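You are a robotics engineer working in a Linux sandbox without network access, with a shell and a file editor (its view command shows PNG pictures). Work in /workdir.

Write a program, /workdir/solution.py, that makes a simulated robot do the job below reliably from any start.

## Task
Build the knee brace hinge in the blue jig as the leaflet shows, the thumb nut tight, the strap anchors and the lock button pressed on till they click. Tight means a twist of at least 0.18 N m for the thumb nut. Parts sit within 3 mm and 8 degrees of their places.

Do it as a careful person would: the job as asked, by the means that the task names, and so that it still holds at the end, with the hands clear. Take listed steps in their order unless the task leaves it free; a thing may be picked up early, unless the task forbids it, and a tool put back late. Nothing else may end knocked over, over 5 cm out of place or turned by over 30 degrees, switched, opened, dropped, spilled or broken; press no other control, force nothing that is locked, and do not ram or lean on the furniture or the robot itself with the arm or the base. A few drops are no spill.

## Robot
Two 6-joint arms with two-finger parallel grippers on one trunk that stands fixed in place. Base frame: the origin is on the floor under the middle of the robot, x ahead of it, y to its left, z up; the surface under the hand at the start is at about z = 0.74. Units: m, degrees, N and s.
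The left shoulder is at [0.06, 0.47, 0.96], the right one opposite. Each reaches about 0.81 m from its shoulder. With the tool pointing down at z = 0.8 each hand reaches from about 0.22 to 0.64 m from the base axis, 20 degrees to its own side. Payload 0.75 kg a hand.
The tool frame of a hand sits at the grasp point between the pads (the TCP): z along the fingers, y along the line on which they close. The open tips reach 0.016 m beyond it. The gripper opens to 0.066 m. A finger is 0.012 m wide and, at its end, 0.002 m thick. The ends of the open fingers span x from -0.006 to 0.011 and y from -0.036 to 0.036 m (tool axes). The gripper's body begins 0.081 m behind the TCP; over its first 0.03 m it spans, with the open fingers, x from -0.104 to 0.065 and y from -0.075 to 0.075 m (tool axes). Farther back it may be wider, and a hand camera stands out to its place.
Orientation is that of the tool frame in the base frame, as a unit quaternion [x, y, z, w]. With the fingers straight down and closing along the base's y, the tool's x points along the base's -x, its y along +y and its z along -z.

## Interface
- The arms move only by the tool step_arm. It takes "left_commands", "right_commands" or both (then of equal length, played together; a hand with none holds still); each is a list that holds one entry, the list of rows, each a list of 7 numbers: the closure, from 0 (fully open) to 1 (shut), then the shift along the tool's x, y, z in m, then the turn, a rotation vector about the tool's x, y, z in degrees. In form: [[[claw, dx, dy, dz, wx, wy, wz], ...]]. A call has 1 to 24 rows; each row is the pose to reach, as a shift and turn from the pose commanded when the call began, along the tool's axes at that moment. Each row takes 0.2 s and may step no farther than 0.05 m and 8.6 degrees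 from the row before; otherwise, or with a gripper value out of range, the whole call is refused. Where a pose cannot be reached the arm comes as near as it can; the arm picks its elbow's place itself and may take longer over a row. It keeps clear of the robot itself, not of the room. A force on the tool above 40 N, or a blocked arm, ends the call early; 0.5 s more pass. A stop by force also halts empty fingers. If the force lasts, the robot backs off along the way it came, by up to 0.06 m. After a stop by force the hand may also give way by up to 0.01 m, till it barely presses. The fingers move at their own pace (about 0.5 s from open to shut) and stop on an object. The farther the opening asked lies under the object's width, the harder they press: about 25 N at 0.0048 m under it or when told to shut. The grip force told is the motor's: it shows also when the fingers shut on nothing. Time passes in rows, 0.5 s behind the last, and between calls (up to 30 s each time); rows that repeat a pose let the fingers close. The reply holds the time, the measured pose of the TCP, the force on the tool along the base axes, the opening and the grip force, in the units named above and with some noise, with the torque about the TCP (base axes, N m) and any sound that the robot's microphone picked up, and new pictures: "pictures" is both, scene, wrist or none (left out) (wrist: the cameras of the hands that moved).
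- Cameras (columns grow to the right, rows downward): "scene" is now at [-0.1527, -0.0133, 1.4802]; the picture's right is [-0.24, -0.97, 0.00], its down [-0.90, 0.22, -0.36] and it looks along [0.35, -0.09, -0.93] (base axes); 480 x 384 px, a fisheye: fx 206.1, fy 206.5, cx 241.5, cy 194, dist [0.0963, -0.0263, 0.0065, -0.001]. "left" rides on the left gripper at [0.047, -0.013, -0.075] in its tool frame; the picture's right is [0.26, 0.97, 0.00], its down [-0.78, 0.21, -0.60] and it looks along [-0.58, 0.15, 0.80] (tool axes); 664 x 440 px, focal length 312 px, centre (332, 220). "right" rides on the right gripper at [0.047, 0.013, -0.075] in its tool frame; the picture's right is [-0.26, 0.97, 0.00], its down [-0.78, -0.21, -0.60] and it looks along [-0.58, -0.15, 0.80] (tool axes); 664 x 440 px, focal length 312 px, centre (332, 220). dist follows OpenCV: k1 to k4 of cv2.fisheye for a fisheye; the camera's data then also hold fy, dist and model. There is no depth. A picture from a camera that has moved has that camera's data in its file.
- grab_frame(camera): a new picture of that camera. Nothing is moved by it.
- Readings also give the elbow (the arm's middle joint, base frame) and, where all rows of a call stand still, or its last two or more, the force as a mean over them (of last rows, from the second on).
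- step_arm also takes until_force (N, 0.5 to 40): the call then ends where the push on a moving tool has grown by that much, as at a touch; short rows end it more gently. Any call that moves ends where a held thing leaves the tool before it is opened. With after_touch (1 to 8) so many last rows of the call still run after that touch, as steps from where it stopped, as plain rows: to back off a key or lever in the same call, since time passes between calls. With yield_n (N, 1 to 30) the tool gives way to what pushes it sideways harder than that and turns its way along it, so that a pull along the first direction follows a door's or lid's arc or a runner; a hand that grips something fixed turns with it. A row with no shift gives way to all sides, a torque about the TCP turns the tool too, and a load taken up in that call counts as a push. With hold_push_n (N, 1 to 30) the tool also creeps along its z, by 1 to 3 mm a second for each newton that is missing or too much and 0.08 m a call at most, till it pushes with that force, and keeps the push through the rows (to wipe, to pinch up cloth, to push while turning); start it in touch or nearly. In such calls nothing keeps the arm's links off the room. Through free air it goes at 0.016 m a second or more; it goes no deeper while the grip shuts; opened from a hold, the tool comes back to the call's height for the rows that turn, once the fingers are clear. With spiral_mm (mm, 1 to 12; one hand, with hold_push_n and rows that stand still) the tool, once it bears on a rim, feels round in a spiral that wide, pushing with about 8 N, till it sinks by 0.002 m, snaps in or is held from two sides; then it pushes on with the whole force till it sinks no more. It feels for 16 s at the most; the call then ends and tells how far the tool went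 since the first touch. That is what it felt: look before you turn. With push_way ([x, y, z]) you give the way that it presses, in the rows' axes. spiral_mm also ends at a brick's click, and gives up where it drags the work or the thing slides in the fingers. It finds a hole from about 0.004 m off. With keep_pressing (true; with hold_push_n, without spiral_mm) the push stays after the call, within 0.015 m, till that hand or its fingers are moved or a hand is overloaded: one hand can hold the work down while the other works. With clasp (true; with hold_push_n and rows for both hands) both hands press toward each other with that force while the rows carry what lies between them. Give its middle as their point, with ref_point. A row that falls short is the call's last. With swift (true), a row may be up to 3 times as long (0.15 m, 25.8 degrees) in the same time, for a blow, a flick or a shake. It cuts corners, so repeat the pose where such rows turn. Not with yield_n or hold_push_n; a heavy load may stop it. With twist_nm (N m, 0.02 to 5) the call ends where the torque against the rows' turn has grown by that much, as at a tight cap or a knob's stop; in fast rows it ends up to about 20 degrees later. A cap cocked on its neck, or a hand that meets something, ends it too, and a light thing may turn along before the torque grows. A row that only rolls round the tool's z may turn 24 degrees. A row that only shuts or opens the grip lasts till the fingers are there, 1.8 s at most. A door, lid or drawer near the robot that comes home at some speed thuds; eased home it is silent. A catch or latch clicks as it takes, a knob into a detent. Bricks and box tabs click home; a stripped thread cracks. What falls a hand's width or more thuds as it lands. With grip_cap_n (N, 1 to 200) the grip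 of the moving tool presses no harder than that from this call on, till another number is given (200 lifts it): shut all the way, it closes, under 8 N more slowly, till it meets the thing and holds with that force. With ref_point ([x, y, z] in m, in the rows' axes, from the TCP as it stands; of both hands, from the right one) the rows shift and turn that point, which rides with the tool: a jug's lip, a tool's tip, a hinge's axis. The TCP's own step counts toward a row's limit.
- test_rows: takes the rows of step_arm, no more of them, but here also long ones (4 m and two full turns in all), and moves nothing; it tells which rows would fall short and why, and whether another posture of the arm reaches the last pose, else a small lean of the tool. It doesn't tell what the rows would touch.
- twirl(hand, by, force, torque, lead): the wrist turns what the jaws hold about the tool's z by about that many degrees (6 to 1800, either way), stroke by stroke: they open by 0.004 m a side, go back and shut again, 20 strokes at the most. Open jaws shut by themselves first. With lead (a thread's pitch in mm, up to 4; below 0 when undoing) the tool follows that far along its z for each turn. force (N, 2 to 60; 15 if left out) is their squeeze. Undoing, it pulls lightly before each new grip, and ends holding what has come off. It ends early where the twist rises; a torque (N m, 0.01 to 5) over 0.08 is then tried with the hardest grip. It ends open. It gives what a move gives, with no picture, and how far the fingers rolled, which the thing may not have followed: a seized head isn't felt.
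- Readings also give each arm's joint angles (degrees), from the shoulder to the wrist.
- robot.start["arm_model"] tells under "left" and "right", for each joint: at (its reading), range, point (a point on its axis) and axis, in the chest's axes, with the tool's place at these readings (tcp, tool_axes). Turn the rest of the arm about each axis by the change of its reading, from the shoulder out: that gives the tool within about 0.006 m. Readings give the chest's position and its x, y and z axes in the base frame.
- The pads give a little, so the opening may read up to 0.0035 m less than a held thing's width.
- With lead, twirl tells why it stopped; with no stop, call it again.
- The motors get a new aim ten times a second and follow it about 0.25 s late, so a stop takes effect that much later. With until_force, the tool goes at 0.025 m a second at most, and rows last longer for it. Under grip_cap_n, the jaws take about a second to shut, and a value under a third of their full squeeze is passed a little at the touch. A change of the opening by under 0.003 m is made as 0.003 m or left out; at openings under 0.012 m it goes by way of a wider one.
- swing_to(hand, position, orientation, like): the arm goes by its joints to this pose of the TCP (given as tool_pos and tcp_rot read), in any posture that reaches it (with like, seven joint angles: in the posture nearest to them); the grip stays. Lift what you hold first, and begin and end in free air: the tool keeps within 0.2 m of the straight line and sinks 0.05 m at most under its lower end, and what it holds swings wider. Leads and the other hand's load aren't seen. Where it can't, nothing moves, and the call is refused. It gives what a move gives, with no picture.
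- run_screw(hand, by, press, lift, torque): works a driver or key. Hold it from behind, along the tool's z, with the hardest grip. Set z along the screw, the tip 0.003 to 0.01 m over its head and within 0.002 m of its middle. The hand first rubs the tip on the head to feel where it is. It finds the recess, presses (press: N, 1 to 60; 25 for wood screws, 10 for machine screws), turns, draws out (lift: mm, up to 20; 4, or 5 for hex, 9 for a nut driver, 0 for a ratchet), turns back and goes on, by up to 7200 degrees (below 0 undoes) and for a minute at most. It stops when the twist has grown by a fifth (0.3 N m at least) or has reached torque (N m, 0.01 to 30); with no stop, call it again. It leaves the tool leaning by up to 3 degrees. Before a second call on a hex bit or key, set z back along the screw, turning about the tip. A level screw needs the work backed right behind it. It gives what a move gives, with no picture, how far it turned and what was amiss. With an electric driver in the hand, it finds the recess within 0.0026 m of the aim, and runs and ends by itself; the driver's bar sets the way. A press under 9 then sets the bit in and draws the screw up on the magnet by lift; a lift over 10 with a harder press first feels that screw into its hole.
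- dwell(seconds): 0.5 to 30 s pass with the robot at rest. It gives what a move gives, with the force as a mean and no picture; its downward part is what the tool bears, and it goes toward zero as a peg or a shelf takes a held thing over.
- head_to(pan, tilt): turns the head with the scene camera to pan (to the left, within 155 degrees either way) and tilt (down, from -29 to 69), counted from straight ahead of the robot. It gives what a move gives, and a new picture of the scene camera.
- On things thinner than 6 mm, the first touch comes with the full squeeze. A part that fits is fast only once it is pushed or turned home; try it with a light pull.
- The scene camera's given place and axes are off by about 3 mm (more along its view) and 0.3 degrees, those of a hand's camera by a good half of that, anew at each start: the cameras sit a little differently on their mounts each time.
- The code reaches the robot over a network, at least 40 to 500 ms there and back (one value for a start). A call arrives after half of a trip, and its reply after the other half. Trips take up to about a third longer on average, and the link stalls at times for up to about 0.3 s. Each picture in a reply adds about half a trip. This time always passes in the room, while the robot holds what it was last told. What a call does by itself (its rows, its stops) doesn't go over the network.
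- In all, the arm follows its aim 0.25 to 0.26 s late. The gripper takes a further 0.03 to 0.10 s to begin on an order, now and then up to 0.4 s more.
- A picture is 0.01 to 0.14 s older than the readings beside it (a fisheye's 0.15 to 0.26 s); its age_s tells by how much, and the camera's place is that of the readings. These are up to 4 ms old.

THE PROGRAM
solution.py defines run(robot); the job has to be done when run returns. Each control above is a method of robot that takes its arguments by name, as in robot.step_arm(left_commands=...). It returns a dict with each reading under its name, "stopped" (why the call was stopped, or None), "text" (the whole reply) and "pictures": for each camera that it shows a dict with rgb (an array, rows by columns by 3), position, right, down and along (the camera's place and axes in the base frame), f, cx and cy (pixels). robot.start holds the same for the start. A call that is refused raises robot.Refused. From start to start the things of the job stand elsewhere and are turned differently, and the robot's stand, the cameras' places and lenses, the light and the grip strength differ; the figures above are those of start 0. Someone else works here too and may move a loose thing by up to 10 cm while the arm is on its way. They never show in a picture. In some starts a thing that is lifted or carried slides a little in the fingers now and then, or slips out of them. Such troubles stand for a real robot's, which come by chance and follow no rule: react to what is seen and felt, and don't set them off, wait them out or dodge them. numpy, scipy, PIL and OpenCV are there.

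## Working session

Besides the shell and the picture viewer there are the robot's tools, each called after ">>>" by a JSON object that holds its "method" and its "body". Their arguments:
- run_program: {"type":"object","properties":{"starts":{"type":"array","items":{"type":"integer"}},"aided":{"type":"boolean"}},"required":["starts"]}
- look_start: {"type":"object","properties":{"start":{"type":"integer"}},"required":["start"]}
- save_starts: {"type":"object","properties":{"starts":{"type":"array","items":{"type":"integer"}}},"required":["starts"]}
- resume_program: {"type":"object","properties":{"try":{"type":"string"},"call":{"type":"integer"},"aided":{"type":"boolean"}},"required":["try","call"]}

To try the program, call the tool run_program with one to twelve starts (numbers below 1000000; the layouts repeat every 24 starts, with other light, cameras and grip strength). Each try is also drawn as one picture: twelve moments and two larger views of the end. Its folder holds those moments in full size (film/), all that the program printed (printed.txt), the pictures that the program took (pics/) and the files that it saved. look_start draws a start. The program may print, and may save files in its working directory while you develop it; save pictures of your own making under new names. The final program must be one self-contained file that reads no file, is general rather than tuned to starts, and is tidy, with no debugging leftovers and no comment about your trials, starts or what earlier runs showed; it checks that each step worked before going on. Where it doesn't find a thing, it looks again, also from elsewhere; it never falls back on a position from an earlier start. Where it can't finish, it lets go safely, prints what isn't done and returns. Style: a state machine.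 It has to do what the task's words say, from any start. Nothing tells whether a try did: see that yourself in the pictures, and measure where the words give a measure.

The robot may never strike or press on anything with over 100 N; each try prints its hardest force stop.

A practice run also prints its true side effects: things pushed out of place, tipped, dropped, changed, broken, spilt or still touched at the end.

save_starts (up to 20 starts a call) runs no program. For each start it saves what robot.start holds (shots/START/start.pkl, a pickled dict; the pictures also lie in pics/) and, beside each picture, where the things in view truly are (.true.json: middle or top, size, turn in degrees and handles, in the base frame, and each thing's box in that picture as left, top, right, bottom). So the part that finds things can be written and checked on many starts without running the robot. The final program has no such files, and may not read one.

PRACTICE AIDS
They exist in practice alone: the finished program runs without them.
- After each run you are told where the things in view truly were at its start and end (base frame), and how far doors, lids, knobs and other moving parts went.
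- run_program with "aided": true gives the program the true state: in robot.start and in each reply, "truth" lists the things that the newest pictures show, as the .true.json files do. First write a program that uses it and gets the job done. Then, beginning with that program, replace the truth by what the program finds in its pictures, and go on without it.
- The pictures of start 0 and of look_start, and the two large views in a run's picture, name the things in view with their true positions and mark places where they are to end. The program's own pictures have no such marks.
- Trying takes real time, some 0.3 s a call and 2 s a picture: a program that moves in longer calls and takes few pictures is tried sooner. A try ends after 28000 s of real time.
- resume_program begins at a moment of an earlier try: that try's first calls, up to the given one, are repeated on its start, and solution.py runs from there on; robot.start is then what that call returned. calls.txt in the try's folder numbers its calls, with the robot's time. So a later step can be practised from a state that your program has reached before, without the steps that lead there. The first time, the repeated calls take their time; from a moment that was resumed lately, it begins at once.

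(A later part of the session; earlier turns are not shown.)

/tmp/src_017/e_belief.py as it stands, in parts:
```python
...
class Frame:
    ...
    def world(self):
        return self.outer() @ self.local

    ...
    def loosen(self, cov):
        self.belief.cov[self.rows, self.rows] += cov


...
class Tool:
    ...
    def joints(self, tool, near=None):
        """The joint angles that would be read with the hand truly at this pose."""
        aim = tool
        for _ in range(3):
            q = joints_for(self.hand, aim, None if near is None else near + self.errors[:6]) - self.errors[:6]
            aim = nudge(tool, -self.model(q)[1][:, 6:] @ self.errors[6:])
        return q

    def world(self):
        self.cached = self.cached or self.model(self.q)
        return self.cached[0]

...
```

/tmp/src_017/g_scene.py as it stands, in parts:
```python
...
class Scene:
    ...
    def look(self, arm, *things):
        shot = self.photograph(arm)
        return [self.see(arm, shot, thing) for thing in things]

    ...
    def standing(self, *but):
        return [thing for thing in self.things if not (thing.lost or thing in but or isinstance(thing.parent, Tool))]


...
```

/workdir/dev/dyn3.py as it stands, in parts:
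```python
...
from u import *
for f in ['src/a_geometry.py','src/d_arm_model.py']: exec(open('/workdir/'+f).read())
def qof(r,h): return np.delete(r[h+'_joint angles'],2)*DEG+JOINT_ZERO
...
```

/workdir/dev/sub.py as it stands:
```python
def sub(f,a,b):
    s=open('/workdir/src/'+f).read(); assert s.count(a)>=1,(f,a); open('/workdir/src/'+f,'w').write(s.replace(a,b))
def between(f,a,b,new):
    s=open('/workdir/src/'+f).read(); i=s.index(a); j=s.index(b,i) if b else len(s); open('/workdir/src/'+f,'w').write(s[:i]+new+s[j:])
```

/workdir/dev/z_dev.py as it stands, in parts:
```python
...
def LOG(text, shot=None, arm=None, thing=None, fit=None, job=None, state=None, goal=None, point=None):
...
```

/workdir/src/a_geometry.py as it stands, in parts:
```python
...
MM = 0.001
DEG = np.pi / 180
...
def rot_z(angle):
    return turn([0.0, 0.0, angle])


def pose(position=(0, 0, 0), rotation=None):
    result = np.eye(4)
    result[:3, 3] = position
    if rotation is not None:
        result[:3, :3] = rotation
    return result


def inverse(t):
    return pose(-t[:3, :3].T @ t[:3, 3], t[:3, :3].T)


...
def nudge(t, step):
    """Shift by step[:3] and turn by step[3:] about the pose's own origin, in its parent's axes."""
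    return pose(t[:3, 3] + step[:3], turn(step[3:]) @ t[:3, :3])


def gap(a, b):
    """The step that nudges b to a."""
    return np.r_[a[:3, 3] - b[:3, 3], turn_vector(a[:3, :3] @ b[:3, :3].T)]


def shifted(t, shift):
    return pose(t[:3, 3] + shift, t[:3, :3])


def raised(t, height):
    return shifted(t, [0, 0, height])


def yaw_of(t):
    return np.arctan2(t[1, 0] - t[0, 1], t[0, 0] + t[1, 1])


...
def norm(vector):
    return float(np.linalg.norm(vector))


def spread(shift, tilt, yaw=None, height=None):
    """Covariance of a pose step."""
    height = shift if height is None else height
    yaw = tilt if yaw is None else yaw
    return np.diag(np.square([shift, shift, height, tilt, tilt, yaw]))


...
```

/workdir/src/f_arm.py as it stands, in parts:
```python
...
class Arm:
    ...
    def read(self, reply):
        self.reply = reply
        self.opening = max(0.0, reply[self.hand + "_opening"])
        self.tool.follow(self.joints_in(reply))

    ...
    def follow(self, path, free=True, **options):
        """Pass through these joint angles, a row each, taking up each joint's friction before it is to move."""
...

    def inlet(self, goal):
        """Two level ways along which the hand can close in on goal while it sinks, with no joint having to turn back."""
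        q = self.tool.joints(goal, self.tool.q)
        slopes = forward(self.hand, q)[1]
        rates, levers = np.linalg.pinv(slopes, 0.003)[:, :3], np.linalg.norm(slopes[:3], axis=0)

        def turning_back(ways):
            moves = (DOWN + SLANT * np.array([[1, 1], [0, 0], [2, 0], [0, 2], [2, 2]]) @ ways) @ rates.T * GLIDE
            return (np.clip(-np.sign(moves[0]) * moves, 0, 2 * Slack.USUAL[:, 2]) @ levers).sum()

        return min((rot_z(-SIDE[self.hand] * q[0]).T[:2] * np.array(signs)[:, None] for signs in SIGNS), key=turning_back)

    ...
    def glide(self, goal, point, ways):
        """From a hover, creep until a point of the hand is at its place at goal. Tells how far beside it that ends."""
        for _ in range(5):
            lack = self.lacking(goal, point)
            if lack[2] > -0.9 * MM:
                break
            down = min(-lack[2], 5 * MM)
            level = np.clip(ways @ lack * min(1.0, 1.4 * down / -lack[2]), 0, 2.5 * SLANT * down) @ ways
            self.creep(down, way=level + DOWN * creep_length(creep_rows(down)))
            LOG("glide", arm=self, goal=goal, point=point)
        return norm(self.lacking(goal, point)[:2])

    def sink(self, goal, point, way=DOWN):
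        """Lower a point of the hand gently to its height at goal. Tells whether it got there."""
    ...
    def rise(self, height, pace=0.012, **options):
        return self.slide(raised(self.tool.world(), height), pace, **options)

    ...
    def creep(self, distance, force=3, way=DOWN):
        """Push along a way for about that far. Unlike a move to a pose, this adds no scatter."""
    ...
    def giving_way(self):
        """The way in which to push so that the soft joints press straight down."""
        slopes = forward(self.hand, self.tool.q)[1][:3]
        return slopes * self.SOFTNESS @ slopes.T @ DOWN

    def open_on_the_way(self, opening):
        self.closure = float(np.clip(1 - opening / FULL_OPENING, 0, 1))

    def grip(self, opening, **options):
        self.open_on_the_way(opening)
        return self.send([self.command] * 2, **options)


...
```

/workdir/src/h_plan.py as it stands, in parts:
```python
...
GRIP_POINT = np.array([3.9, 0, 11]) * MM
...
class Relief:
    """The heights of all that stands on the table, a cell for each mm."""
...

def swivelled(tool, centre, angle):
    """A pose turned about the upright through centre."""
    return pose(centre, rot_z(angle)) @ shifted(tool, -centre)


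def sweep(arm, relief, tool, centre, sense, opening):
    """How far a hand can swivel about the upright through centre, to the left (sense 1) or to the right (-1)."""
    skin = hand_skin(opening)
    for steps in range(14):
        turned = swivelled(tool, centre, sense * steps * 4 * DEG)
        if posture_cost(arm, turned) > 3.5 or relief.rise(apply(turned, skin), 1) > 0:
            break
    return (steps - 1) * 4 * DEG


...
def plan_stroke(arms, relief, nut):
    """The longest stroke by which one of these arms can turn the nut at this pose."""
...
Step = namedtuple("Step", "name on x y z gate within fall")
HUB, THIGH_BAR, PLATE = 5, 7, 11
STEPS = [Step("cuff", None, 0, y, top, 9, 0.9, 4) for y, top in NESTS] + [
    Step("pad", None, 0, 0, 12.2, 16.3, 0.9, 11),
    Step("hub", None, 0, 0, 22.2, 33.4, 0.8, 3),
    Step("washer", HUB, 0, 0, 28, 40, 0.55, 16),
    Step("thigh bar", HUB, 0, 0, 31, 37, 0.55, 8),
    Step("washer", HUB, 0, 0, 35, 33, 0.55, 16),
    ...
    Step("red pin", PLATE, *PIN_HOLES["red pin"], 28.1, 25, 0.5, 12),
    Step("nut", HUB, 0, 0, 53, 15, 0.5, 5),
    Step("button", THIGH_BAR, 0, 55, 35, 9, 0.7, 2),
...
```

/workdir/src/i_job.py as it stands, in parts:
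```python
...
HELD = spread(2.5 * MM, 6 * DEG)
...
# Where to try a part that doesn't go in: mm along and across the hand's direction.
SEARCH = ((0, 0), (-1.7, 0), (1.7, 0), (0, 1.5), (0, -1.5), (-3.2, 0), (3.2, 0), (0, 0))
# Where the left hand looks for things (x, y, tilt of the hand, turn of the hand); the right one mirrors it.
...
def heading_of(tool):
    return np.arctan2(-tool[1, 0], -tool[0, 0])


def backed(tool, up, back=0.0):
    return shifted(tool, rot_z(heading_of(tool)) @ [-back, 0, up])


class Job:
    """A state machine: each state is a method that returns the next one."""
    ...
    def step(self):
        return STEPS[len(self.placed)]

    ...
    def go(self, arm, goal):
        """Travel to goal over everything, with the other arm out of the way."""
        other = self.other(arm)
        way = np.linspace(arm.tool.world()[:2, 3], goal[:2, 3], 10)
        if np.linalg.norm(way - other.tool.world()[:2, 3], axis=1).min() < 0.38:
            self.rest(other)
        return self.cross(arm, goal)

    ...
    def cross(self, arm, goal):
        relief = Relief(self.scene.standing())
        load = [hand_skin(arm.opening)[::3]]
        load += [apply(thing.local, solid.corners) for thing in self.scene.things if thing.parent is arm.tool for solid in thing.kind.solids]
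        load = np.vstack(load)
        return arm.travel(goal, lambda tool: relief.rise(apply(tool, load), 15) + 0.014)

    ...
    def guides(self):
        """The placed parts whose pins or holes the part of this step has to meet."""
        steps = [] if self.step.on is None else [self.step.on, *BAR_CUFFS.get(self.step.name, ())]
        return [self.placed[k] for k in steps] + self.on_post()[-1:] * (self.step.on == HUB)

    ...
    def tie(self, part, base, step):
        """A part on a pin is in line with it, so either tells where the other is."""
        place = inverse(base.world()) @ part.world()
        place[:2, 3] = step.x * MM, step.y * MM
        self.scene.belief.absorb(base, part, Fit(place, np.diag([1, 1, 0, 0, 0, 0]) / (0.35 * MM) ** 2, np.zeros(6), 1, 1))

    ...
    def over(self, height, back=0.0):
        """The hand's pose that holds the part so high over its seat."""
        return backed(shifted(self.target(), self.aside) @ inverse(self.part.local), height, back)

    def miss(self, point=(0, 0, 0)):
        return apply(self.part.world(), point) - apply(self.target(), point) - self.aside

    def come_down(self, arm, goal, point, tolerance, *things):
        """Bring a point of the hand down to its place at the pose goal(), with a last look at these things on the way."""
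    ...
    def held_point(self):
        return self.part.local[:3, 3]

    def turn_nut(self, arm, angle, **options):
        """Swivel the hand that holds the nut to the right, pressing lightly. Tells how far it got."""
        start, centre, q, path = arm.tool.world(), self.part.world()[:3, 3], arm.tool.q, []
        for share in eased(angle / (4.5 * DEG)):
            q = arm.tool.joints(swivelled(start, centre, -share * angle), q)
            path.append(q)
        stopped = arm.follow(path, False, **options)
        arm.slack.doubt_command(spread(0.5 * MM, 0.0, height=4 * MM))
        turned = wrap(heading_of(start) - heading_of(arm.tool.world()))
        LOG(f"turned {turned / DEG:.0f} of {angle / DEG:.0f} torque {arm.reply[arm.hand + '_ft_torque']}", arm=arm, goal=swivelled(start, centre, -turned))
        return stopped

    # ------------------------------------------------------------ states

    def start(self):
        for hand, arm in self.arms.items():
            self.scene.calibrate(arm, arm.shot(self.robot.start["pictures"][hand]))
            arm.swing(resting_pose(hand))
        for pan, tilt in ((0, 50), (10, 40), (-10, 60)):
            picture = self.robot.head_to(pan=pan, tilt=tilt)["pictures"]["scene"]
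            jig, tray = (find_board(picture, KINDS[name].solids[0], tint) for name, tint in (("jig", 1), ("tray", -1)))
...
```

>>> {"method": "resume_program", "body": {"try": "017_start3", "call": 725, "aided": true}}

```text
start 3: the program ran to its end; ended at 1152 s after 32 calls; force stops 0; side effects: kb nut is still touched; picture: runs/020_start3/film.png
truly, at the start (base frame, m): round knee pad middle [0.646, 0.34, 0.745], turned -89.0 degrees; hinge hub middle [0.699, 0.429, 0.763], turned -84.0 degrees; nylon washer middle [0.454, -0.035, 0.759], turned -94.0 degrees; long thigh bar middle [0.467, 0.134, 0.764], turned -94.0 degrees; nylon washer middle [0.398, -0.031, 0.759], turned -94.0 degrees; short calf bar middle [0.413, 0.146, 0.76], turned -94.0 degrees; nylon washer middle [0.45, -0.095, 0.759], turned -94.0 degrees; angle plate middle [0.415, -0.212, 0.762], turned -94.0 degrees; green stop pin middle [0.393, -0.091, 0.765], turned -94.0 degrees; red stop pin middle [0.39, -0.133, 0.765], turned -94.0 degrees; padded cuff middle [0.441, 0.339, 0.753], turned -90.0 degrees; padded cuff middle [0.4, 0.458, 0.753], turned -93.0 degrees; padded cuff middle [0.452, -0.327, 0.753], turned -83.0 degrees; padded cuff middle [0.458, -0.455, 0.753], turned -69.0 degrees; thumb nut middle [0.628, -0.289, 0.752], turned -53.0 degrees; lock button middle [0.665, -0.355, 0.747], turned -51.0 degrees
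truly, at the end (base frame, m): round knee pad middle [0.593, 0.009, 0.757], turned -154.0 degrees; hinge hub middle [0.6, 0.011, 0.787], turned -93.0 degrees; long thigh bar middle [0.593, 0.115, 0.779], turned -90.0 degrees; short calf bar middle [0.592, -0.082, 0.781], turned -90.0 degrees; nylon washer middle [0.592, 0.01, 0.771], turned -66.0 degrees; angle plate middle [0.6, 0.011, 0.791], turned -91.0 degrees; green stop pin middle [0.575, 0.022, 0.787], turned -75.0 degrees; red stop pin middle [0.573, 0.001, 0.788], turned -85.0 degrees; padded cuff middle [0.593, 0.205, 0.772], turned -90.0 degrees; padded cuff middle [0.593, 0.115, 0.772], turned -90.0 degrees; padded cuff middle [0.591, -0.165, 0.779], turned -90.0 degrees; padded cuff middle [0.592, -0.085, 0.779], turned -89.0 degrees; thumb nut middle [0.592, 0.012, 0.814], turned -14.0 degrees; strap anchor middle [0.55, 0.361, 0.747], turned -116.0 degrees; strap anchor middle [0.59, 0.448, 0.747], turned -94.0 degrees; strap anchor middle [0.598, -0.344, 0.747], turned -91.0 degrees
placed 14 t 1151.6 calls 757 cpu 2
```

```bash
cd /workdir; grep -v "  ? \| jig \| tray " runs/020_start3/log.txt | cut -c1-200
```

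```text
[725    0.0] == choose step 14 cpu 0
[725    0.0] plan nut right cost 5.7 tilt 47 drop 0.0 relay False
[725    0.0] == pick step 14 cpu 0
[729 1110.2]   right nut 0.92 n83 d [-0.2 -0.1  0.1 -0.   0.  -3. ] s 0 | seen [ 633.9 -283.2  740.1] true [0.628, -0.289] foot 0.74 yaw -53.0 tilt 0
[730 1113.2]   hover: miss [-2.6 -0.1  9.4] [-0.2 -0.   0.1] F [-2. -3.  1.] open 46.6
[731 1113.2]   right nut 0.94 n110 d [-0.2  0.1  0.1 -0.   0.1 -2.3] s 1 | seen [ 633.9 -283.1  740.1] true [0.628, -0.289] foot 0.74 yaw -53.0 tilt 0
[731 1113.2]   hover: miss [-2.4 -0.2  9.3] [-0.2 -0.   1.7] F [-2. -3.  1.] open 46.6
[732 1114.8]   glide: miss [-1.  -0.3  5.9] [-0.2 -0.   1.7] F [-2. -1.  2.] open 46.6
[733 1115.9]   glide: miss [-0.7 -0.1  0.8] [-0.2  0.   1.7] F [-1. -3.  2.] open 46.6
[733 1115.9]   grasp: miss [-0.7 -0.1  0.8] [-0.2  0.   1.7] F [-1. -3.  2.] open 46.6
[734 1117.3]   opening 33.7 of 35
[735 1119.0] == place step 14 cpu 0
[738 1126.3]   right hub 0.82 n9 d [-0.4  0.3 -0.  -0.  -0.  -0. ] s 0 | seen [595.3  15.8 762. ] true [0.6, 0.01] foot 0.762 yaw -90.0 tilt 0
[738 1126.3]   right plate 0.79 n64 d [-0.  -0.3  0.1 -0.   0.1 -0.2] s 1 | seen [595.5  15.3 785.3] true [0.6, 0.01] foot 0.785 yaw -91.0 tilt 0
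[738 1126.3]   right nut 0.95 n78 d [ 0.2  0.6 -0.1  0.   0.6 -0.3] s 1 | seen [574.5  -6.5 831. ] true [0.573, -0.012] foot 0.831 yaw 18.0 tilt 0
[739 1129.3]   hover: miss [ 2.1  3.6 10.5] [ 0.4 -0.1  0. ] F [2. 1. 2.] open 33.3
[740 1129.3]   right hub 0.77 n12 d [-0.1  0.1  0.1 -0.  -0.  -0. ] s 0 | seen [595.3  15.7 762.1] true [0.6, 0.01] foot 0.762 yaw -90.0 tilt 0
[740 1129.3]   right plate 0.94 n44 d [ 0.1  0.1 -0.1 -0.   0.1 -0.2] s 0 | seen [595.6  15.4 785.2] true [0.6, 0.01] foot 0.785 yaw -91.0 tilt 0
[740 1129.3]   right nut 0.95 n81 d [ 0.1  0.1 -0.1  0.   0.2 -0.5] s 0 | seen [594.4  19.6 819.8] true [0.593, 0.014] foot 0.819 yaw 18.0 tilt 1
[740 1129.3]   hover: miss [ 2.2  3.4 10.3] [ 0.4 -0.1 -0.3] F [2. 1. 2.] open 33.3
[741 1131.1]   glide: miss [0.8 0.3 5.9] [ 0.4 -0.  -0.4] F [ 2. -0.  0.] open 33.3
[742 1132.2]   glide: miss [-1.   0.3 -0.8] [ 0.4  0.1 -0.3] F [ 1.  0. -0.] open 33.3
[743 1134.4]   hover: miss [2.3 2.4 9.6] [-0.  -0.1 -0. ] F [-1.  1.  0.] open 33.3
[744 1135.6]   glide: miss [1.6 0.2 6.5] [-0.1 -0.1 -0. ] F [ 1. -0.  1.] open 33.3
[745 1136.8]   glide: miss [-0.6  0.3  0.1] [ 0.  -0.  -0.1] F [ 1. -1.  0.] open 33.3
[746 1138.9]   hover: miss [2.2 1.1 8. ] [ 0.1 -0.2 -0. ] F [ 0. -0.  0.] open 33.3
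[747 1138.9]   right hub 0.76 n12 d [-0.1  0.1  0.  -0.  -0.  -0. ] s 0 | seen [595.3  15.7 762. ] true [0.6, 0.01] foot 0.762 yaw -90.0 tilt 0
[747 1138.9]   right plate 0.94 n43 d [ 0.2  0.1 -0.1 -0.   0.1 -0.1] s 0 | seen [595.7  15.5 785.1] true [0.6, 0.01] foot 0.785 yaw -91.0 tilt 0
[747 1138.9]   right nut 0.95 n80 d [ 0.1  0.1 -0.   0.2 -0.2 -0.5] s 0 | seen [596.1  17.9 817.4] true [0.594, 0.012] foot 0.817 yaw 19.0 tilt 1
[747 1138.9]   hover: miss [2.  0.9 7.8] [ 0.  -0.2 -0.3] F [ 0. -0.  0.] open 33.3
[748 1140.7]   glide: miss [0.7 0.3 3.8] [ 0.  -0.2 -0.3] F [2. 1. 0.] open 33.3
[749 1141.8]   glide: miss [-0.5 -0.1 -0.6] [ 0.1 -0.4 -0.3] F [ 1. -0.  2.] open 33.3
[750 1143.0]   touch: miss [-0.2 -0.3 -0.7] [ 0.2 -0.4 -0.2] F [-1.  1.  3.] open 33.3
[751 1143.0]   right hub 0.59 n5 d [ 0.  -0.1 -0.   0.   0.   0. ] s 0 | seen [595.4  15.7 762. ] true [0.6, 0.01] foot 0.761 yaw -90.0 tilt 0
[751 1143.0]   right plate 0.59 n55 d [ 0.1 -0.1 -0.2 -0.  -0.1 -0.2] s 1 | seen [595.6  15.3 785.1] true [0.6, 0.01] foot 0.785 yaw -91.0 tilt 0
[751 1143.0]   right nut 0.90 n83 d [-0.1 -0.1  0.   0.  -0.  -0.5] s 0 | seen [595.1  15.2 807.4] true [0.593, 0.01] foot 0.807 yaw 19.0 tilt 1
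[752 1145.3]   sink 14.4: miss [-1.3 -0.2  7.3] [ 0.2 -0.9 -0.7] F [4. 1. 4.] open 33.3
[753 1146.7]   sink 7.3: miss [-1.2 -0.1  7.2] [ 0.1 -1.  -0.7] F [ 3. -0.  4.] open 33.3
[754 1148.0]   sink 7.2: miss [-1.2 -0.   7.2] [ 0.2 -1.1 -0.8] F [2. 1. 5.] open 33.3
[755 1148.0]   right hub 0.00 n0 d [0. 0. 0. 0. 0. 0.] s 0 | seen [595.3  15.7 762. ] true [0.6, 0.009] foot 0.762 yaw -90.0 tilt 0
[755 1148.0]   right plate 0.45 n51 d [ 0.  -0.2 -0.1  0.  -0.   0.1] s 1 | seen [595.6  15.2 785.1] true [0.6, 0.009] foot 0.785 yaw -90.0 tilt 0
[755 1148.0]   right nut 0.92 n86 d [-0.1 -0.3  0.  -0.9  0.5 -1.9] s 1 | seen [594.3  14.4 800.5] true [0.592, 0.009] foot 0.8 yaw 20.0 tilt 0
[755 1148.0]   entered (0, 0): miss [-1.7 -0.  -7.6] [-0.1 -0.  -2. ] F [2. 1. 5.] open 33.3
[755 1148.0] == first_turn step 14 cpu 2
[756 1151.6]   turned 36 of 36 torque [0.02, 0.09, 0.1]: miss [0.8 3.  2.1] [-0.1  0.5 -0.1] F [-6. -4. -1.] open 32.6
[757 1151.6]   right hub 0.63 n9 d [ 0.2  0.5 -0.  -0.   0.  -0. ] s 2 | seen [595.5  16.2 762. ] true [0.6, 0.011] foot 0.763 yaw -93.0 tilt 1
[757 1151.6]   right plate 0.39 n46 d [-0.2  1.   1.6  0.2  0.1 -0.1] s 36 | seen [595.4  16.4 786.9] true [0.6, 0.011] foot 0.786 yaw -91.0 tilt 1
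[757 1151.6]   right nut 0.95 n69 d [ 0.1 -0.1  0.  -0.3  0.4 -0.4] s 1 | seen [594.1  17.2 802.3] true [0.592, 0.012] foot 0.802 yaw -14.0 tilt 1
```

```bash
cd /workdir
cat > /tmp/ed.py <<'EOF'
exec(open('/workdir/dev/sub.py').read())
sub('f_arm.py','min(1.0, 1.4 * down / -lack[2])','(0.95 * down / -lack[2]) ** 0.7 * 0.85')
between('i_job.py','    def turn_nut(','    # ------------------------------------------------------------ states','')
sub('f_arm.py','''    def inlet(self, goal):''','''    def swivel(self, goal, centre, angle, free=True, **options):
        """Swivel the hand by angle about the upright through centre, so as to end at goal."""
        start, q, path = gap(self.tool.world(), swivelled(goal, centre, -angle)), self.tool.q, []
        for share in np.linspace(0, 1, int(abs(angle) / (7 * DEG)) + 2)[1:]:
            q = self.tool.joints(nudge(swivelled(goal, centre, (share - 1) * angle), start * (1 - share)), q)
            path.append(q)
        return self.follow(path, free, **options)

    def twist(self, centre):
        """The torque on the hand about the upright through centre."""
        arm = self.tool.world()[:3, 3] - centre
        return self.reply[self.hand + "_ft_torque"][2] + np.cross(arm, self.reply[self.hand + "_force"])[2]

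    def inlet(self, goal):''')
between('h_plan.py','def swivelled(','def sweep(','')
sub('a_geometry.py','def yaw_of(','''def swivelled(t, centre, angle):
    """A pose turned about the upright through centre."""
    return pose(centre, rot_z(angle)) @ shifted(t, -centre)


def yaw_of(''')
sub('h_plan.py','Step("nut", HUB, 0, 0, 53, 15, 0.5, 5)','Step("nut", HUB, 0, 0, 60.3, 7.7, 0.5, 2)')
sub('i_job.py','SEARCH = ((0, 0), (-1.7, 0), (1.7, 0), (0, 1.5), (0, -1.5), (-3.2, 0), (3.2, 0), (0, 0))','SEARCH = ((-0.6, 0), (-2.2, 0), (1.0, 0), (-0.6, 1.4), (-0.6, -1.4), (-3.6, 0), (2.5, 0), (-1.2, 0))')
EOF
python3 /tmp/ed.py
cat > /tmp/x.py <<'EOF'
old_place, old_release = Job.place, Job.release
def place(self):
    part, plan, arm, gate = self.part, self.plan, self.plan.arm, self.step.gate * MM
    if part.name == 'nut':
        self.placed[HUB].loosen(spread(0.8 * MM, 0.0, 0.0, 0.0)); self.placed[PLATE].loosen(spread(0.8 * MM, 0.0, 0.0, 0.0))
        self.tie(self.placed[PLATE], self.placed[HUB], STEPS[PLATE])
        return old_place(self)
    self.go(arm, self.over(gate + 0.025, 0.03))
    self.scene.look(arm, *self.guides(), part)
    for aside in SEARCH[:3]:
        self.aside = rot_z(heading_of(arm.tool.world())) @ [*aside, 0] * MM
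        self.come_down(arm, lambda: self.over(gate + 1.5 * MM), self.held_point, 0.7 * MM, *self.guides(), part)
        arm.sink(self.over(0), self.held_point())
        part.loosen(0.1 * HELD)
        self.scene.look(arm, part)
        LOG(f"entered {aside}", arm=arm, goal=self.over(0), point=self.held_point())
        if self.miss()[2] < gate - 1.8 * MM: return self.press
        arm.rise(0.008, 0.006, free=False)
    raise StopIteration
def press(self):
    part, plan, arm = self.part, self.plan, self.plan.arm
    for force in (7, 12, 17, 22, 28):
        way = arm.giving_way(); arm.creep(18 * MM, force, way)
        LOG(f"press {force} way {(way / norm(way)).round(2)}", arm=arm, goal=self.over(0), point=self.held_point())
        part.loosen(0.1 * HELD)
        self.scene.look(arm, part)
        if self.miss()[2] < 0.8 * MM: break
    return self.release
def release(self):
    nut = self.part.name == 'nut'
    nxt = old_release(self)
    if not nut: return nxt
    self.stroke = plan_stroke(self.arms.values(), Relief(self.scene.standing(self.part)), raised(self.part.world(), -7.3 * MM))
    arm = self.stroke.arm; arm.open_on_the_way(0.048); self.strokes = 0
    goal = lambda: shifted(self.stroke.hold, self.part.world()[:3, 3])
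    self.go(arm, backed(goal(), 0.04, 0.02)); self.scene.look(arm, self.part)
    self.come_down(arm, goal, lambda: GRIP_POINT, 1.2 * MM, self.part)
    return self.screw
def height(self): return (inverse(self.scene.jig.world()) @ self.part.world())[2, 3] / MM
def stroke(self, angle, cap, steps=1):
    part, arm = self.part, self.stroke.arm
    centre = part.world()[:3, 3]; goal = shifted(self.stroke.hold, centre)
    arm.grip(0, grip_cap_n=cap)
    LOG(f"gripped {cap} force {arm.reply[arm.hand + '_gripper_force']} twist {arm.twist(centre):.2f}", arm=arm, goal=goal)
    for k in range(1, steps + 1):
        end = raised(swivelled(goal, centre, -angle * k / steps), -1.5 * MM)
        arm.swivel(end, centre, -angle / steps, False)
        LOG(f"turned twist {arm.twist(centre):.2f} {arm.reply[arm.hand + '_ft_torque']}", arm=arm, goal=end)
    twist = arm.twist(centre)
    arm.grip(0.048)
    LOG(f"opened twist {arm.twist(centre):.2f}")
    arm.swivel(goal, centre, angle)
    part.local = part.local @ pose(rotation=rot_z(-angle))
    part.loosen(spread(0.4 * MM, 0.5 * DEG, 8 * DEG, 0.7 * MM))
    self.scene.look(arm, part)
    LOG(f"stroke {self.strokes} height {height(self):.1f} twist {arm.twist(centre):.2f}", arm=arm, goal=shifted(self.stroke.hold, part.world()[:3, 3]))
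    self.strokes += 1
    return twist
def screw(self):
    for k in range(40):
        twist = stroke(self, self.stroke.angle, 9)
        if twist > 0.2 or height(self) < 53.2 or k == 7 and height(self) > 60: break
    for cap in (9, 14, 200): stroke(self, 24 * DEG, cap, 4)
    arm = self.stroke.arm; arm.rise(0.04, free=False)
    self.scene.look(arm, *self.placed[5:])
    return self.choose
Job.place, Job.press, Job.release, Job.screw = place, press, release, screw
Job.relay = []; Job.aside = np.zeros(3)
EOF
python3 dev/build.py snap=/workdir/runs/017_start3/snap/725_choose.pkl extra=/tmp/x.py stop=18
```

```text
1878 lines
```

>>> {"method": "resume_program", "body": {"try": "017_start3", "call": 725, "aided": true}}

```text
start 3: the program ran to its end; ended at 1728 s after 341 calls; force stops 0; side effects: none; picture: runs/021_start3/film.png
truly, at the start (base frame, m): round knee pad middle [0.646, 0.34, 0.745], turned -89.0 degrees; hinge hub middle [0.699, 0.429, 0.763], turned -84.0 degrees; nylon washer middle [0.454, -0.035, 0.759], turned -94.0 degrees; long thigh bar middle [0.467, 0.134, 0.764], turned -94.0 degrees; nylon washer middle [0.398, -0.031, 0.759], turned -94.0 degrees; short calf bar middle [0.413, 0.146, 0.76], turned -94.0 degrees; nylon washer middle [0.45, -0.095, 0.759], turned -94.0 degrees; angle plate middle [0.415, -0.212, 0.762], turned -94.0 degrees; green stop pin middle [0.393, -0.091, 0.765], turned -94.0 degrees; red stop pin middle [0.39, -0.133, 0.765], turned -94.0 degrees; padded cuff middle [0.441, 0.339, 0.753], turned -90.0 degrees; padded cuff middle [0.4, 0.458, 0.753], turned -93.0 degrees; padded cuff middle [0.452, -0.327, 0.753], turned -83.0 degrees; padded cuff middle [0.458, -0.455, 0.753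], turned -69.0 degrees; thumb nut middle [0.628, -0.289, 0.752], turned -53.0 degrees; lock button middle [0.665, -0.355, 0.747], turned -51.0 degrees
truly, at the end (base frame, m): round knee pad middle [0.593, 0.009, 0.757], turned -154.0 degrees; hinge hub middle [0.6, 0.01, 0.786], turned -92.0 degrees; long thigh bar middle [0.592, 0.114, 0.778], turned -90.0 degrees; short calf bar middle [0.591, -0.083, 0.78], turned -90.0 degrees; nylon washer middle [0.593, 0.011, 0.77], turned -66.0 degrees; angle plate middle [0.599, 0.01, 0.789], turned -91.0 degrees; green stop pin middle [0.574, 0.021, 0.786], turned -79.0 degrees; red stop pin middle [0.572, 0.0, 0.786], turned -84.0 degrees; padded cuff middle [0.592, 0.205, 0.772], turned -90.0 degrees; padded cuff middle [0.593, 0.115, 0.772], turned -90.0 degrees; padded cuff middle [0.591, -0.165, 0.779], turned -90.0 degrees; padded cuff middle [0.592, -0.085, 0.779], turned -90.0 degrees; thumb nut middle [0.592, 0.011, 0.805], turned -31.0 degrees; lock button middle [0.592, 0.065, 0.781], turned 88.0 degrees; strap anchor middle [0.592, 0.115, 0.78], turned -92.0 degrees; strap anchor middle [0.592, 0.205, 0.78], turned -92.0 degrees
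placed 18 t 1727.4 calls 1066 cpu 14
```

```bash
cd /workdir; grep -v "  ? \| jig \| tray " runs/021_start3/log.txt | sed 's/ d \[[^]]*\]//' | cut -c1-170 | head -150
```

```text
[725    0.0] == choose step 14 cpu 0
[725    0.0] plan nut right cost 5.7 tilt 47 drop 0.0 relay False
[725    0.0] == pick step 14 cpu 0
[729 1110.1]   right nut 0.94 n84 s 0 | seen [ 633.8 -283.3  740.1] true [0.628, -0.289] foot 0.74 yaw -53.0 tilt 0
[730 1113.1]   hover: miss [-2.9 -0.6  9.6] [-0.1  0.1  0.2] F [-2. -3.  2.] open 46.6
[731 1113.1]   right nut 0.93 n108 s 1 | seen [ 633.9 -282.9  740.2] true [0.628, -0.289] foot 0.74 yaw -53.0 tilt 0
[731 1113.1]   hover: miss [-2.8 -0.9  9.5] [-0.1  0.1  1.1] F [-2. -3.  2.] open 46.6
[732 1114.7]   glide: miss [-2.  -0.2  5.5] [-0.   0.2  1.2] F [-1. -2.  1.] open 46.6
[733 1115.9]   glide: miss [-1.2  0.1  1.5] [-0.   0.2  1.2] F [-1. -3.  2.] open 46.6
[734 1116.8]   glide: miss [-0.  -0.3 -0.2] [0.1 0.2 1.2] F [-2. -1.  2.] open 46.6
[734 1116.8]   grasp: miss [-0.  -0.3 -0.2] [0.1 0.2 1.2] F [-2. -1.  2.] open 46.6
[735 1118.2]   opening 33.7 of 35
[736 1119.9] == place step 14 cpu 0
[739 1127.1]   right hub 0.83 n10 s 1 | seen [595.3  15.7 762. ] true [0.6, 0.01] foot 0.762 yaw -90.0 tilt 0
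[739 1127.1]   right plate 0.91 n59 s 1 | seen [595.5  15.3 785.3] true [0.6, 0.01] foot 0.785 yaw -91.0 tilt 0
[739 1127.1]   right nut 0.94 n74 s 3 | seen [575.7  -5.6 834.8] true [0.574, -0.011] foot 0.834 yaw 16.0 tilt 1
[740 1130.0]   hover: miss [ 2.1  3.2 11.6] [ 0.1 -0.2 -0.1] F [ 2. -0.  0.] open 33.7
[741 1130.0]   right hub 0.70 n10 s 0 | seen [595.3  15.6 762. ] true [0.6, 0.01] foot 0.762 yaw -90.0 tilt 0
[741 1130.0]   right plate 0.94 n44 s 0 | seen [595.6  15.4 785.2] true [0.6, 0.01] foot 0.785 yaw -91.0 tilt 0
[741 1130.0]   right nut 0.98 n78 s 0 | seen [594.1  19.3 820.9] true [0.592, 0.014] foot 0.82 yaw 16.0 tilt 1
[741 1130.0]   hover: miss [ 2.3  3.5 11.4] [ 0.1 -0.3  0.1] F [ 2. -0.  0.] open 33.7
[742 1131.7]   glide: miss [1.5 1.9 7.2] [ 0.1 -0.3  0. ] F [1. 0. 1.] open 33.7
[743 1132.8]   glide: miss [0.3 1.2 2.1] [ 0.1 -0.3 -0. ] F [-0.  0.  1.] open 33.7
[744 1133.8]   glide: miss [0.5 0.2 1.1] [ 0.1 -0.3 -0. ] F [ 1. -0.  1.] open 33.7
[745 1134.8]   glide: miss [-0.7  0.3 -1.6] [ 0.1 -0.2  0.1] F [2. 0. 0.] open 33.7
[746 1136.9]   hover: miss [1.3 2.7 7.7] [0.1 0.3 0. ] F [-1.  1.  1.] open 33.7
[747 1138.1]   glide: miss [2.2 0.7 6.7] [ 0.2 -0.   0.1] F [1. 0. 1.] open 33.7
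[748 1139.2]   glide: miss [1.  1.  2.1] [ 0.2 -0.   0.1] F [ 0. -0.  1.] open 33.7
[749 1140.2]   glide: miss [-0.1 -1.  -0.1] [ 0.   0.1 -0. ] F [ 2. -0.  1.] open 33.7
[750 1142.4]   hover: miss [2.2 1.9 8.6] [ 0.2 -0.1 -0. ] F [ 2. -0.  0.] open 33.7
[751 1142.4]   right hub 0.68 n10 s 0 | seen [595.3  15.7 762.1] true [0.6, 0.01] foot 0.762 yaw -90.0 tilt 0
[751 1142.4]   right plate 0.96 n48 s 0 | seen [595.7  15.5 785.2] true [0.6, 0.01] foot 0.785 yaw -91.0 tilt 0
[751 1142.4]   right nut 0.95 n78 s 0 | seen [595.3  18.  818.1] true [0.593, 0.013] foot 0.818 yaw 16.0 tilt 1
[751 1142.4]   hover: miss [2.1 1.7 8.5] [ 0.1 -0.1  0.2] F [ 2. -0.  0.] open 33.7
[752 1144.1]   glide: miss [ 1.4 -0.2  5.7] [ 0.1 -0.3  0.3] F [2. 0. 1.] open 33.7
[753 1145.2]   glide: miss [-0.2 -0.4  0.3] [ 0.1 -0.3  0.3] F [1. 1. 1.] open 33.7
[754 1146.6]   sink 9.5: miss [ 0.7 -0.4  6.7] [-0.  -0.6  0.2] F [-1.  1.  3.] open 33.7
[755 1147.8]   sink 6.7: miss [ 0.7 -0.4  6.3] [-0.  -0.6  0.2] F [-1.  0.  4.] open 33.7
[756 1147.8]   right nut 0.95 n82 s 0 | seen [595.1  15.3 806.9] true [0.594, 0.01] foot 0.806 yaw 16.0 tilt 1
[756 1147.8]   entered (-0.6, 0): miss [ 0.2 -0.1  6.6] [ 0.2 -0.2 -0.6] F [-1.  0.  4.] open 33.7
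[758 1151.7]   hover: miss [3.3 1.5 9.4] [0.2 0.1 0. ] F [2. 1. 0.] open 33.7
[759 1151.7]   right hub 0.74 n12 s 0 | seen [595.4  15.7 762.2] true [0.6, 0.01] foot 0.762 yaw -90.0 tilt 0
[759 1151.7]   right plate 0.95 n46 s 0 | seen [595.7  15.5 785.1] true [0.6, 0.01] foot 0.785 yaw -91.0 tilt 0
[759 1151.7]   right nut 0.96 n80 s 0 | seen [595.3  17.6 818.7] true [0.593, 0.012] foot 0.819 yaw 17.0 tilt 0
[759 1151.7]   hover: miss [3.4 1.4 9.2] [-0.1  0.4  0.8] F [2. 1. 0.] open 33.7
[760 1153.5]   glide: miss [0.8 0.6 2.7] [-0.1  0.7  0.7] F [ 1. -1.  1.] open 33.7
[761 1154.5]   glide: miss [0.8 0.4 1.9] [-0.1  0.6  0.7] F [1. 0. 0.] open 33.7
[762 1155.4]   glide: miss [ 0.2 -0.6 -0. ] [-0.1  0.6  0.6] F [ 3. -0.  1.] open 33.7
[763 1157.6]   hover: miss [ 1.2 -0.1  4.9] [ 0.   0.2 -0.3] F [2. 0. 0.] open 33.7
[764 1158.7]   glide: miss [1.4 0.  4. ] [ 0.2  0.  -0.2] F [2. 0. 1.] open 33.7
[765 1159.9]   glide: miss [0.  0.1 0.4] [ 0.2  0.  -0.2] F [ 1. -0.  1.] open 33.7
[766 1161.3]   sink 9.6: miss [-0.3 -0.   3.8] [ 0.1 -0.2 -0.3] F [ 3. -1.  1.] open 33.7
[767 1162.5]   sink 3.8: miss [ 0.   0.1 -0.4] [ 0.2 -0.2 -0.4] F [0. 0. 2.] open 33.3
[768 1162.5]   right nut 0.95 n80 s 0 | seen [593.3  14.  800.5] true [0.592, 0.009] foot 0.8 yaw 17.0 tilt 0
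[768 1162.5]   entered (-2.2, 0): miss [-0.5  0.3  0.2] [ 0.3 -0.2 -1.7] F [0. 0. 2.] open 33.3
[768 1162.5] == release step 14 cpu 1
[772 1168.5]   right nut 0.93 n78 s 5 | seen [594.7  14.8 800. ] true [0.592, 0.009] foot 0.8 yaw 17.0 tilt 0
[772 1168.5] placed nut [True] [-0.6 -0.8 -0.3 -0.1 -0.1 -0.6]
[775 1179.7]   left nut 0.90 n90 s 2 | seen [594.   14.8 800.2] true [0.592, 0.009] foot 0.8 yaw 17.0 tilt 0
[776 1182.5]   hover: miss [-2.7 -0.  12.4] [-0.1  0.2  0. ] F [-3.  4.  0.] open 47.6
[777 1182.5]   left nut 0.78 n94 s 2 | seen [593.9  14.6 800.3] true [0.592, 0.009] foot 0.8 yaw 17.0 tilt 0
[777 1182.5]   hover: miss [-1.9 -0.2 12.3] [-0.3  0.1 -0. ] F [-3.  4.  0.] open 47.6
[778 1184.2]   glide: miss [-0.9 -0.7  8.3] [-0.3  0.  -0.2] F [-3.  4.  2.] open 47.6
[779 1185.4]   glide: miss [-0.7 -0.7  4.1] [-0.3  0.  -0.1] F [-4.  4.  1.] open 47.6
[780 1186.5]   glide: miss [ 1.2 -0.7  0.4] [-0.5 -0.1 -0.1] F [-2.  1.  1.] open 47.6
[781 1188.7]   hover: miss [-2.  -0.3  9.7] [-0.   0.  -0.2] F [-4.  4.  1.] open 47.6
[782 1189.8]   glide: miss [-1.1  0.1  4.7] [-0.1  0.1 -0. ] F [-4.  4.  1.] open 47.6
[783 1191.0]   glide: miss [ 0.7 -0.4  0.6] [-0.2  0.  -0.1] F [-3.  5.  1.] open 47.6
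[783 1191.0] == screw step 15 cpu 2
[784 1193.6]   gripped 9 force 8.4 twist 0.02: miss [2.2 0.3 1.3] [-0.1 -0.1  0.1] F [-1.  1.  0.] open 33.3
[785 1197.2]   turned twist 0.06 [0.06, -0.06, 0.03]: miss [0.1 1.5 2. ] [ 0.  -0.2  0.2] F [-4. -4.  1.] open 33.0
[786 1198.6] opened twist 0.02
[788 1202.1]   left nut 0.92 n78 s 6 | seen [593.9  16.3 800.2] true [0.592, 0.01] foot 0.8 yaw -59.0 tilt 0
[788 1202.1]   stroke 0 height 60.1 twist -0.07: miss [-0.3 -2.9 -0.3] [ 0.2  0.1 -0.4] F [-4.  5.  1.] open 47.9
[789 1204.9]   gripped 9 force 7.5 twist 0.02: miss [ 0.3 -2.8 -0.4] [-0.1  0.1  0. ] F [-3.  4.  2.] open 34.7
[790 1208.6]   turned twist 0.09 [-0.03, -0.07, 0.06]: miss [-0.7  2.  -0. ] [-0.1  0.   0.1] F [-2. -3.  1.] open 34.3
[791 1210.0] opened twist 0.00
[793 1213.5]   left nut 0.88 n77 s 2 | seen [593.8  16.1 799.6] true [0.592, 0.01] foot 0.8 yaw -140.0 tilt 0
[793 1213.5]   stroke 1 height 59.6 twist -0.07: miss [ 0.2 -1.4 -1. ] [-0.1  0.1  0.1] F [-3.  4.  0.] open 48.3
[794 1216.0]   gripped 9 force 8.3 twist -0.04: miss [ 0.3 -1.7 -0.9] [-0.2  0.3  0.3] F [-5.  4.  2.] open 35.4
[795 1219.5]   turned twist 0.10 [-0.01, -0.03, 0.07]: miss [-0.5  1.   0.1] [0.  0.1 0.1] F [-3. -4.  1.] open 35.4
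[796 1220.9] opened twist 0.04
[798 1224.5]   left nut 0.92 n80 s 1 | seen [593.6  16.5 799.3] true [0.592, 0.011] foot 0.799 yaw 142.0 tilt 0
[798 1224.5]   stroke 2 height 59.4 twist -0.06: miss [ 1.1 -1.6 -0.4] [-0.3 -0.1 -0.1] F [-2.  3.  0.] open 48.6
[799 1227.1]   gripped 9 force 8.5 twist -0.06: miss [ 0.4 -1.  -3.5] [-0.1  0.3  0.2] F [-4.  4. -0.] open 34.7
[800 1230.7]   turned twist 0.08 [-0.04, 0.0, 0.06]: miss [-0.9  1.3 -1.5] [-0.3  0.2  0.3] F [-1. -3.  1.] open 33.0
[801 1232.0] opened twist 0.06
[803 1235.6]   left nut 0.86 n76 s 1 | seen [593.6  16.6 799.1] true [0.592, 0.011] foot 0.799 yaw 74.0 tilt 0
[803 1235.6]   stroke 3 height 59.1 twist -0.08: miss [-0.1 -1.5  1.4] [-0.1  0.   0.1] F [-3.  4.  0.] open 47.9
[804 1238.3]   gripped 9 force 7.4 twist 0.03: miss [ 0.8 -2.   2.4] [-0.1 -0.1  0.3] F [1. 0. 1.] open 34.3
[805 1241.8]   turned twist 0.11 [0.0, -0.05, 0.08]: miss [0.3 1.2 2.2] [ 0.3 -0.1  0.1] F [-3. -4.  1.] open 34.0
[806 1243.2] opened twist 0.04
[808 1246.8]   left nut 0.85 n74 s 2 | seen [592.7  16.6 799. ] true [0.592, 0.011] foot 0.799 yaw -8.0 tilt 0
[808 1246.8]   stroke 4 height 58.9 twist -0.10: miss [ 0.6 -0.7  0.5] [ 0.   0.1 -0. ] F [-3.  4.  2.] open 47.9
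[809 1249.3]   gripped 9 force 7.6 twist 0.01: miss [ 0.6 -1.   0.1] [-0.2  0.1  0.2] F [-4.  3.  0.] open 35.4
[810 1252.9]   turned twist 0.14 [-0.07, -0.09, 0.11]: miss [-1.   1.9  1.5] [-0.   0.1  0.4] F [-2. -3. -0.] open 35.4
[811 1254.2] opened twist 0.06
[813 1257.8]   left nut 0.87 n72 s 1 | seen [593.   16.3 798.7] true [0.592, 0.011] foot 0.798 yaw -87.0 tilt 0
[813 1257.8]   stroke 5 height 58.7 twist -0.06: miss [ 0.9 -0.3 -0.3] [-0.3 -0.1  0.1] F [-4.  4.  0.] open 48.3
[814 1260.5]   gripped 9 force 7.1 twist 0.00: miss [ 1.1 -1.   1. ] [-0.2  0.   0.1] F [-4.  5.  1.] open 35.4
[815 1264.1]   turned twist 0.11 [-0.03, -0.08, 0.08]: miss [0.5 2.1 2. ] [-0.  -0.   0.4] F [-3. -4.  3.] open 35.4
[816 1265.5] opened twist 0.08
[818 1269.0]   left nut 0.89 n77 s 1 | seen [593.   16.4 799.1] true [0.592, 0.011] foot 0.798 yaw -165.0 tilt 0
[818 1269.0]   stroke 6 height 58.9 twist -0.09: miss [0.1 0.4 0.4] [ 0.   0.2 -0.2] F [-4.  6.  1.] open 48.3
[819 1271.7]   gripped 9 force 7.0 twist -0.05: miss [ 1.2 -0.2  0.9] [-0.1 -0.1  0.1] F [-1.  2.  1.] open 34.3
[820 1275.3]   turned twist 0.03 [-0.05, -0.08, 0.0]: miss [-0.3  2.2  2.2] [ 0.3 -0.   0.1] F [-3. -4.  1.] open 33.0
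[821 1276.6] opened twist -0.01
[823 1280.3]   left nut 0.88 n72 s 2 | seen [593.5  15.8 798.5] true [0.592, 0.011] foot 0.798 yaw 122.0 tilt 0
[823 1280.3]   stroke 7 height 58.6 twist -0.04: miss [-0.1 -1.1  0.3] [-0.3  0.1  0.1] F [-3.  6.  1.] open 47.9
[824 1283.1]   gripped 9 force 8.2 twist 0.00: miss [ 0.2 -1.2  0.3] [0.  0.2 0.2] F [-4.  4.  2.] open 34.7
[825 1286.8]   turned twist 0.05 [0.0, -0.06, 0.01]: miss [0.2 2.3 1.3] [ 0.2 -0.   0.2] F [-4. -5.  2.] open 34.7
[826 1288.2] opened twist 0.08
[828 1291.8]   left nut 0.89 n74 s 2 | seen [594.   15.7 797.5] true [0.592, 0.01] foot 0.798 yaw 41.0 tilt 0
[828 1291.8]   stroke 8 height 57.8 twist -0.05: miss [-0.5 -0.5  0.8] [ 0.1  0.1 -0.1] F [-4.  4.  2.] open 47.6
[829 1294.2]   gripped 9 force 8.1 twist -0.03: miss [-0.3 -1.1  1.4] [-0.4  0.1  0.4] F [-4.  5.  1.] open 35.4
[830 1297.8]   turned twist 0.08 [-0.02, -0.02, 0.04]: miss [-1.2  1.4  2.2] [ 0.1 -0.   0.1] F [-4. -4.  1.] open 35.4
[831 1299.0] opened twist 0.03
[833 1302.6]   left nut 0.88 n76 s 1 | seen [593.6  16.4 797.7] true [0.592, 0.011] foot 0.797 yaw -37.0 tilt 0
[833 1302.6]   stroke 9 height 57.7 twist -0.04: miss [ 1.3 -0.9  0.5] [-0.1  0.1  0.3] F [-4.  5.  2.] open 47.6
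[834 1305.2]   gripped 9 force 8.6 twist -0.08: miss [ 1.2 -0.9 -1.5] [0.  0.1 0.2] F [-2.  2.  0.] open 35.0
[835 1308.8]   turned twist 0.10 [-0.04, -0.05, 0.08]: miss [0.5 1.6 0. ] [ 0.  -0.   0.2] F [-2. -4.  1.] open 33.0
[836 1309.9] opened twist 0.03
[838 1313.6]   left nut 0.88 n74 s 1 | seen [593.7  16.8 797.6] true [0.592, 0.011] foot 0.797 yaw -104.0 tilt 0
[838 1313.6]   stroke 10 height 57.6 twist -0.05: miss [ 0.4 -0.5  0.8] [ 0.2  0.1 -0.4] F [-4.  3.  1.] open 47.9
[839 1316.2]   gripped 9 force 8.3 twist 0.03: miss [ 0.9 -1.2  1.7] [-0.3 -0.1  0.4] F [-0.  0.  1.] open 34.3
[840 1319.8]   turned twist 0.08 [-0.02, -0.08, 0.05]: miss [0.3 2.1 2.1] [-0.1 -0.4  0.1] F [-3. -4.  2.] open 34.3
[841 1321.1] opened twist -0.03
[843 1324.7]   left nut 0.85 n66 s 3 | seen [592.5  16.3 797.3] true [0.592, 0.011] foot 0.797 yaw 174.0 tilt 0
[843 1324.7]   stroke 11 height 57.2 twist -0.08: miss [ 0.9 -0.8  0.6] [ 0.3  0.  -0.1] F [-3.  5.  1.] open 48.3
[844 1327.3]   gripped 9 force 8.1 twist -0.02: miss [ 1.  -1.1  0.5] [-0.3  0.   0.3] F [-4.  5.  0.] open 35.4
[845 1330.9]   turned twist 0.09 [-0.07, -0.09, 0.06]: miss [-0.9  2.3  1.7] [ 0.1 -0.2  0.3] F [-3. -4.  0.] open 35.4
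[846 1332.2] opened twist 0.09
[848 1335.9]   left nut 0.85 n64 s 2 | seen [593.3  16.3 796.9] true [0.592, 0.011] foot 0.797 yaw 95.0 tilt 0
[848 1335.9]   stroke 12 height 57.0 twist -0.04: miss [-1.3 -0.8  1. ] [ 0.3  0.1 -0.1] F [-4.  5.  2.] open 48.3
[849 1338.5]   gripped 9 force 8.1 twist 0.06: miss [-1.3 -1.7 -1. ] [-0.1 -0.1 -0. ] F [ 2. -1.  0.] open 35.4
[850 1342.1]   turned twist 0.14 [-0.05, -0.03, 0.1]: miss [-1.4  2.4  0.3] [-0.2 -0.1  0.4] F [-3. -4.  2.] open 35.0
[851 1343.4] opened twist 0.05
[853 1347.0]   left nut 0.86 n67 s 0 | seen [593.6  16.3 796.7] true [0.592, 0.011] foot 0.796 yaw 19.0 tilt 0
[853 1347.0]   stroke 13 height 56.7 twist -0.06: miss [0.1 0.  0.5] [ 0.3  0.1 -0.2] F [-4.  4.  1.] open 47.9
[854 1349.6]   gripped 9 force 7.4 twist -0.04: miss [ 0.4 -0.4  0.9] [-0.3  0.1  0.4] F [-3.  4.  1.] open 33.0
[855 1353.2]   turned twist 0.08 [-0.04, -0.06, 0.07]: miss [-1.2  1.9  2.1] [ 0.3 -0.4  0.4] F [ 0. -2. -0.] open 33.0
[856 1354.5] opened twist -0.00
[858 1358.1]   left nut 0.84 n68 s 0 | seen [593.4  16.3 796.5] true [0.592, 0.011] foot 0.796 yaw -58.0 tilt 0
[858 1358.1]   stroke 14 height 56.5 twist -0.07: miss [0.4 0.2 0.1] [0.1 0.1 0.2] F [-4.  4.  1.] open 47.9
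[859 1360.9]   gripped 9 force 7.9 twist 0.02: miss [ 0.1 -0.4 -0.9] [-0.3  0.   0.2] F [-2.  2.  0.] open 35.0
[860 1364.4]   turned twist 0.10 [-0.04, -0.04, 0.08]: miss [-0.4  1.9  0.3] [ 0.1 -0.2  0.3] F [-2. -3. -0.] open 35.0
[861 1365.6] opened twist 0.05
[863 1369.5]   left nut 0.81 n70 s 1 | seen [593.4  16.6 796. ] true [0.592, 0.011] foot 0.796 yaw -137.0 tilt 0
[863 1369.5]   stroke 15 height 56.1 twist -0.03: miss [ 1.6 -1.2  0.8] [-0.3 -0.1  0.1] F [-2.  1.  1.] open 47.9
[864 1372.1]   gripped 9 force 8.4 twist 0.08: miss [ 1.8 -1.8  0.5] [-0.5 -0.2  0.1] F [ 1. -2.  2.] open 35.4
```

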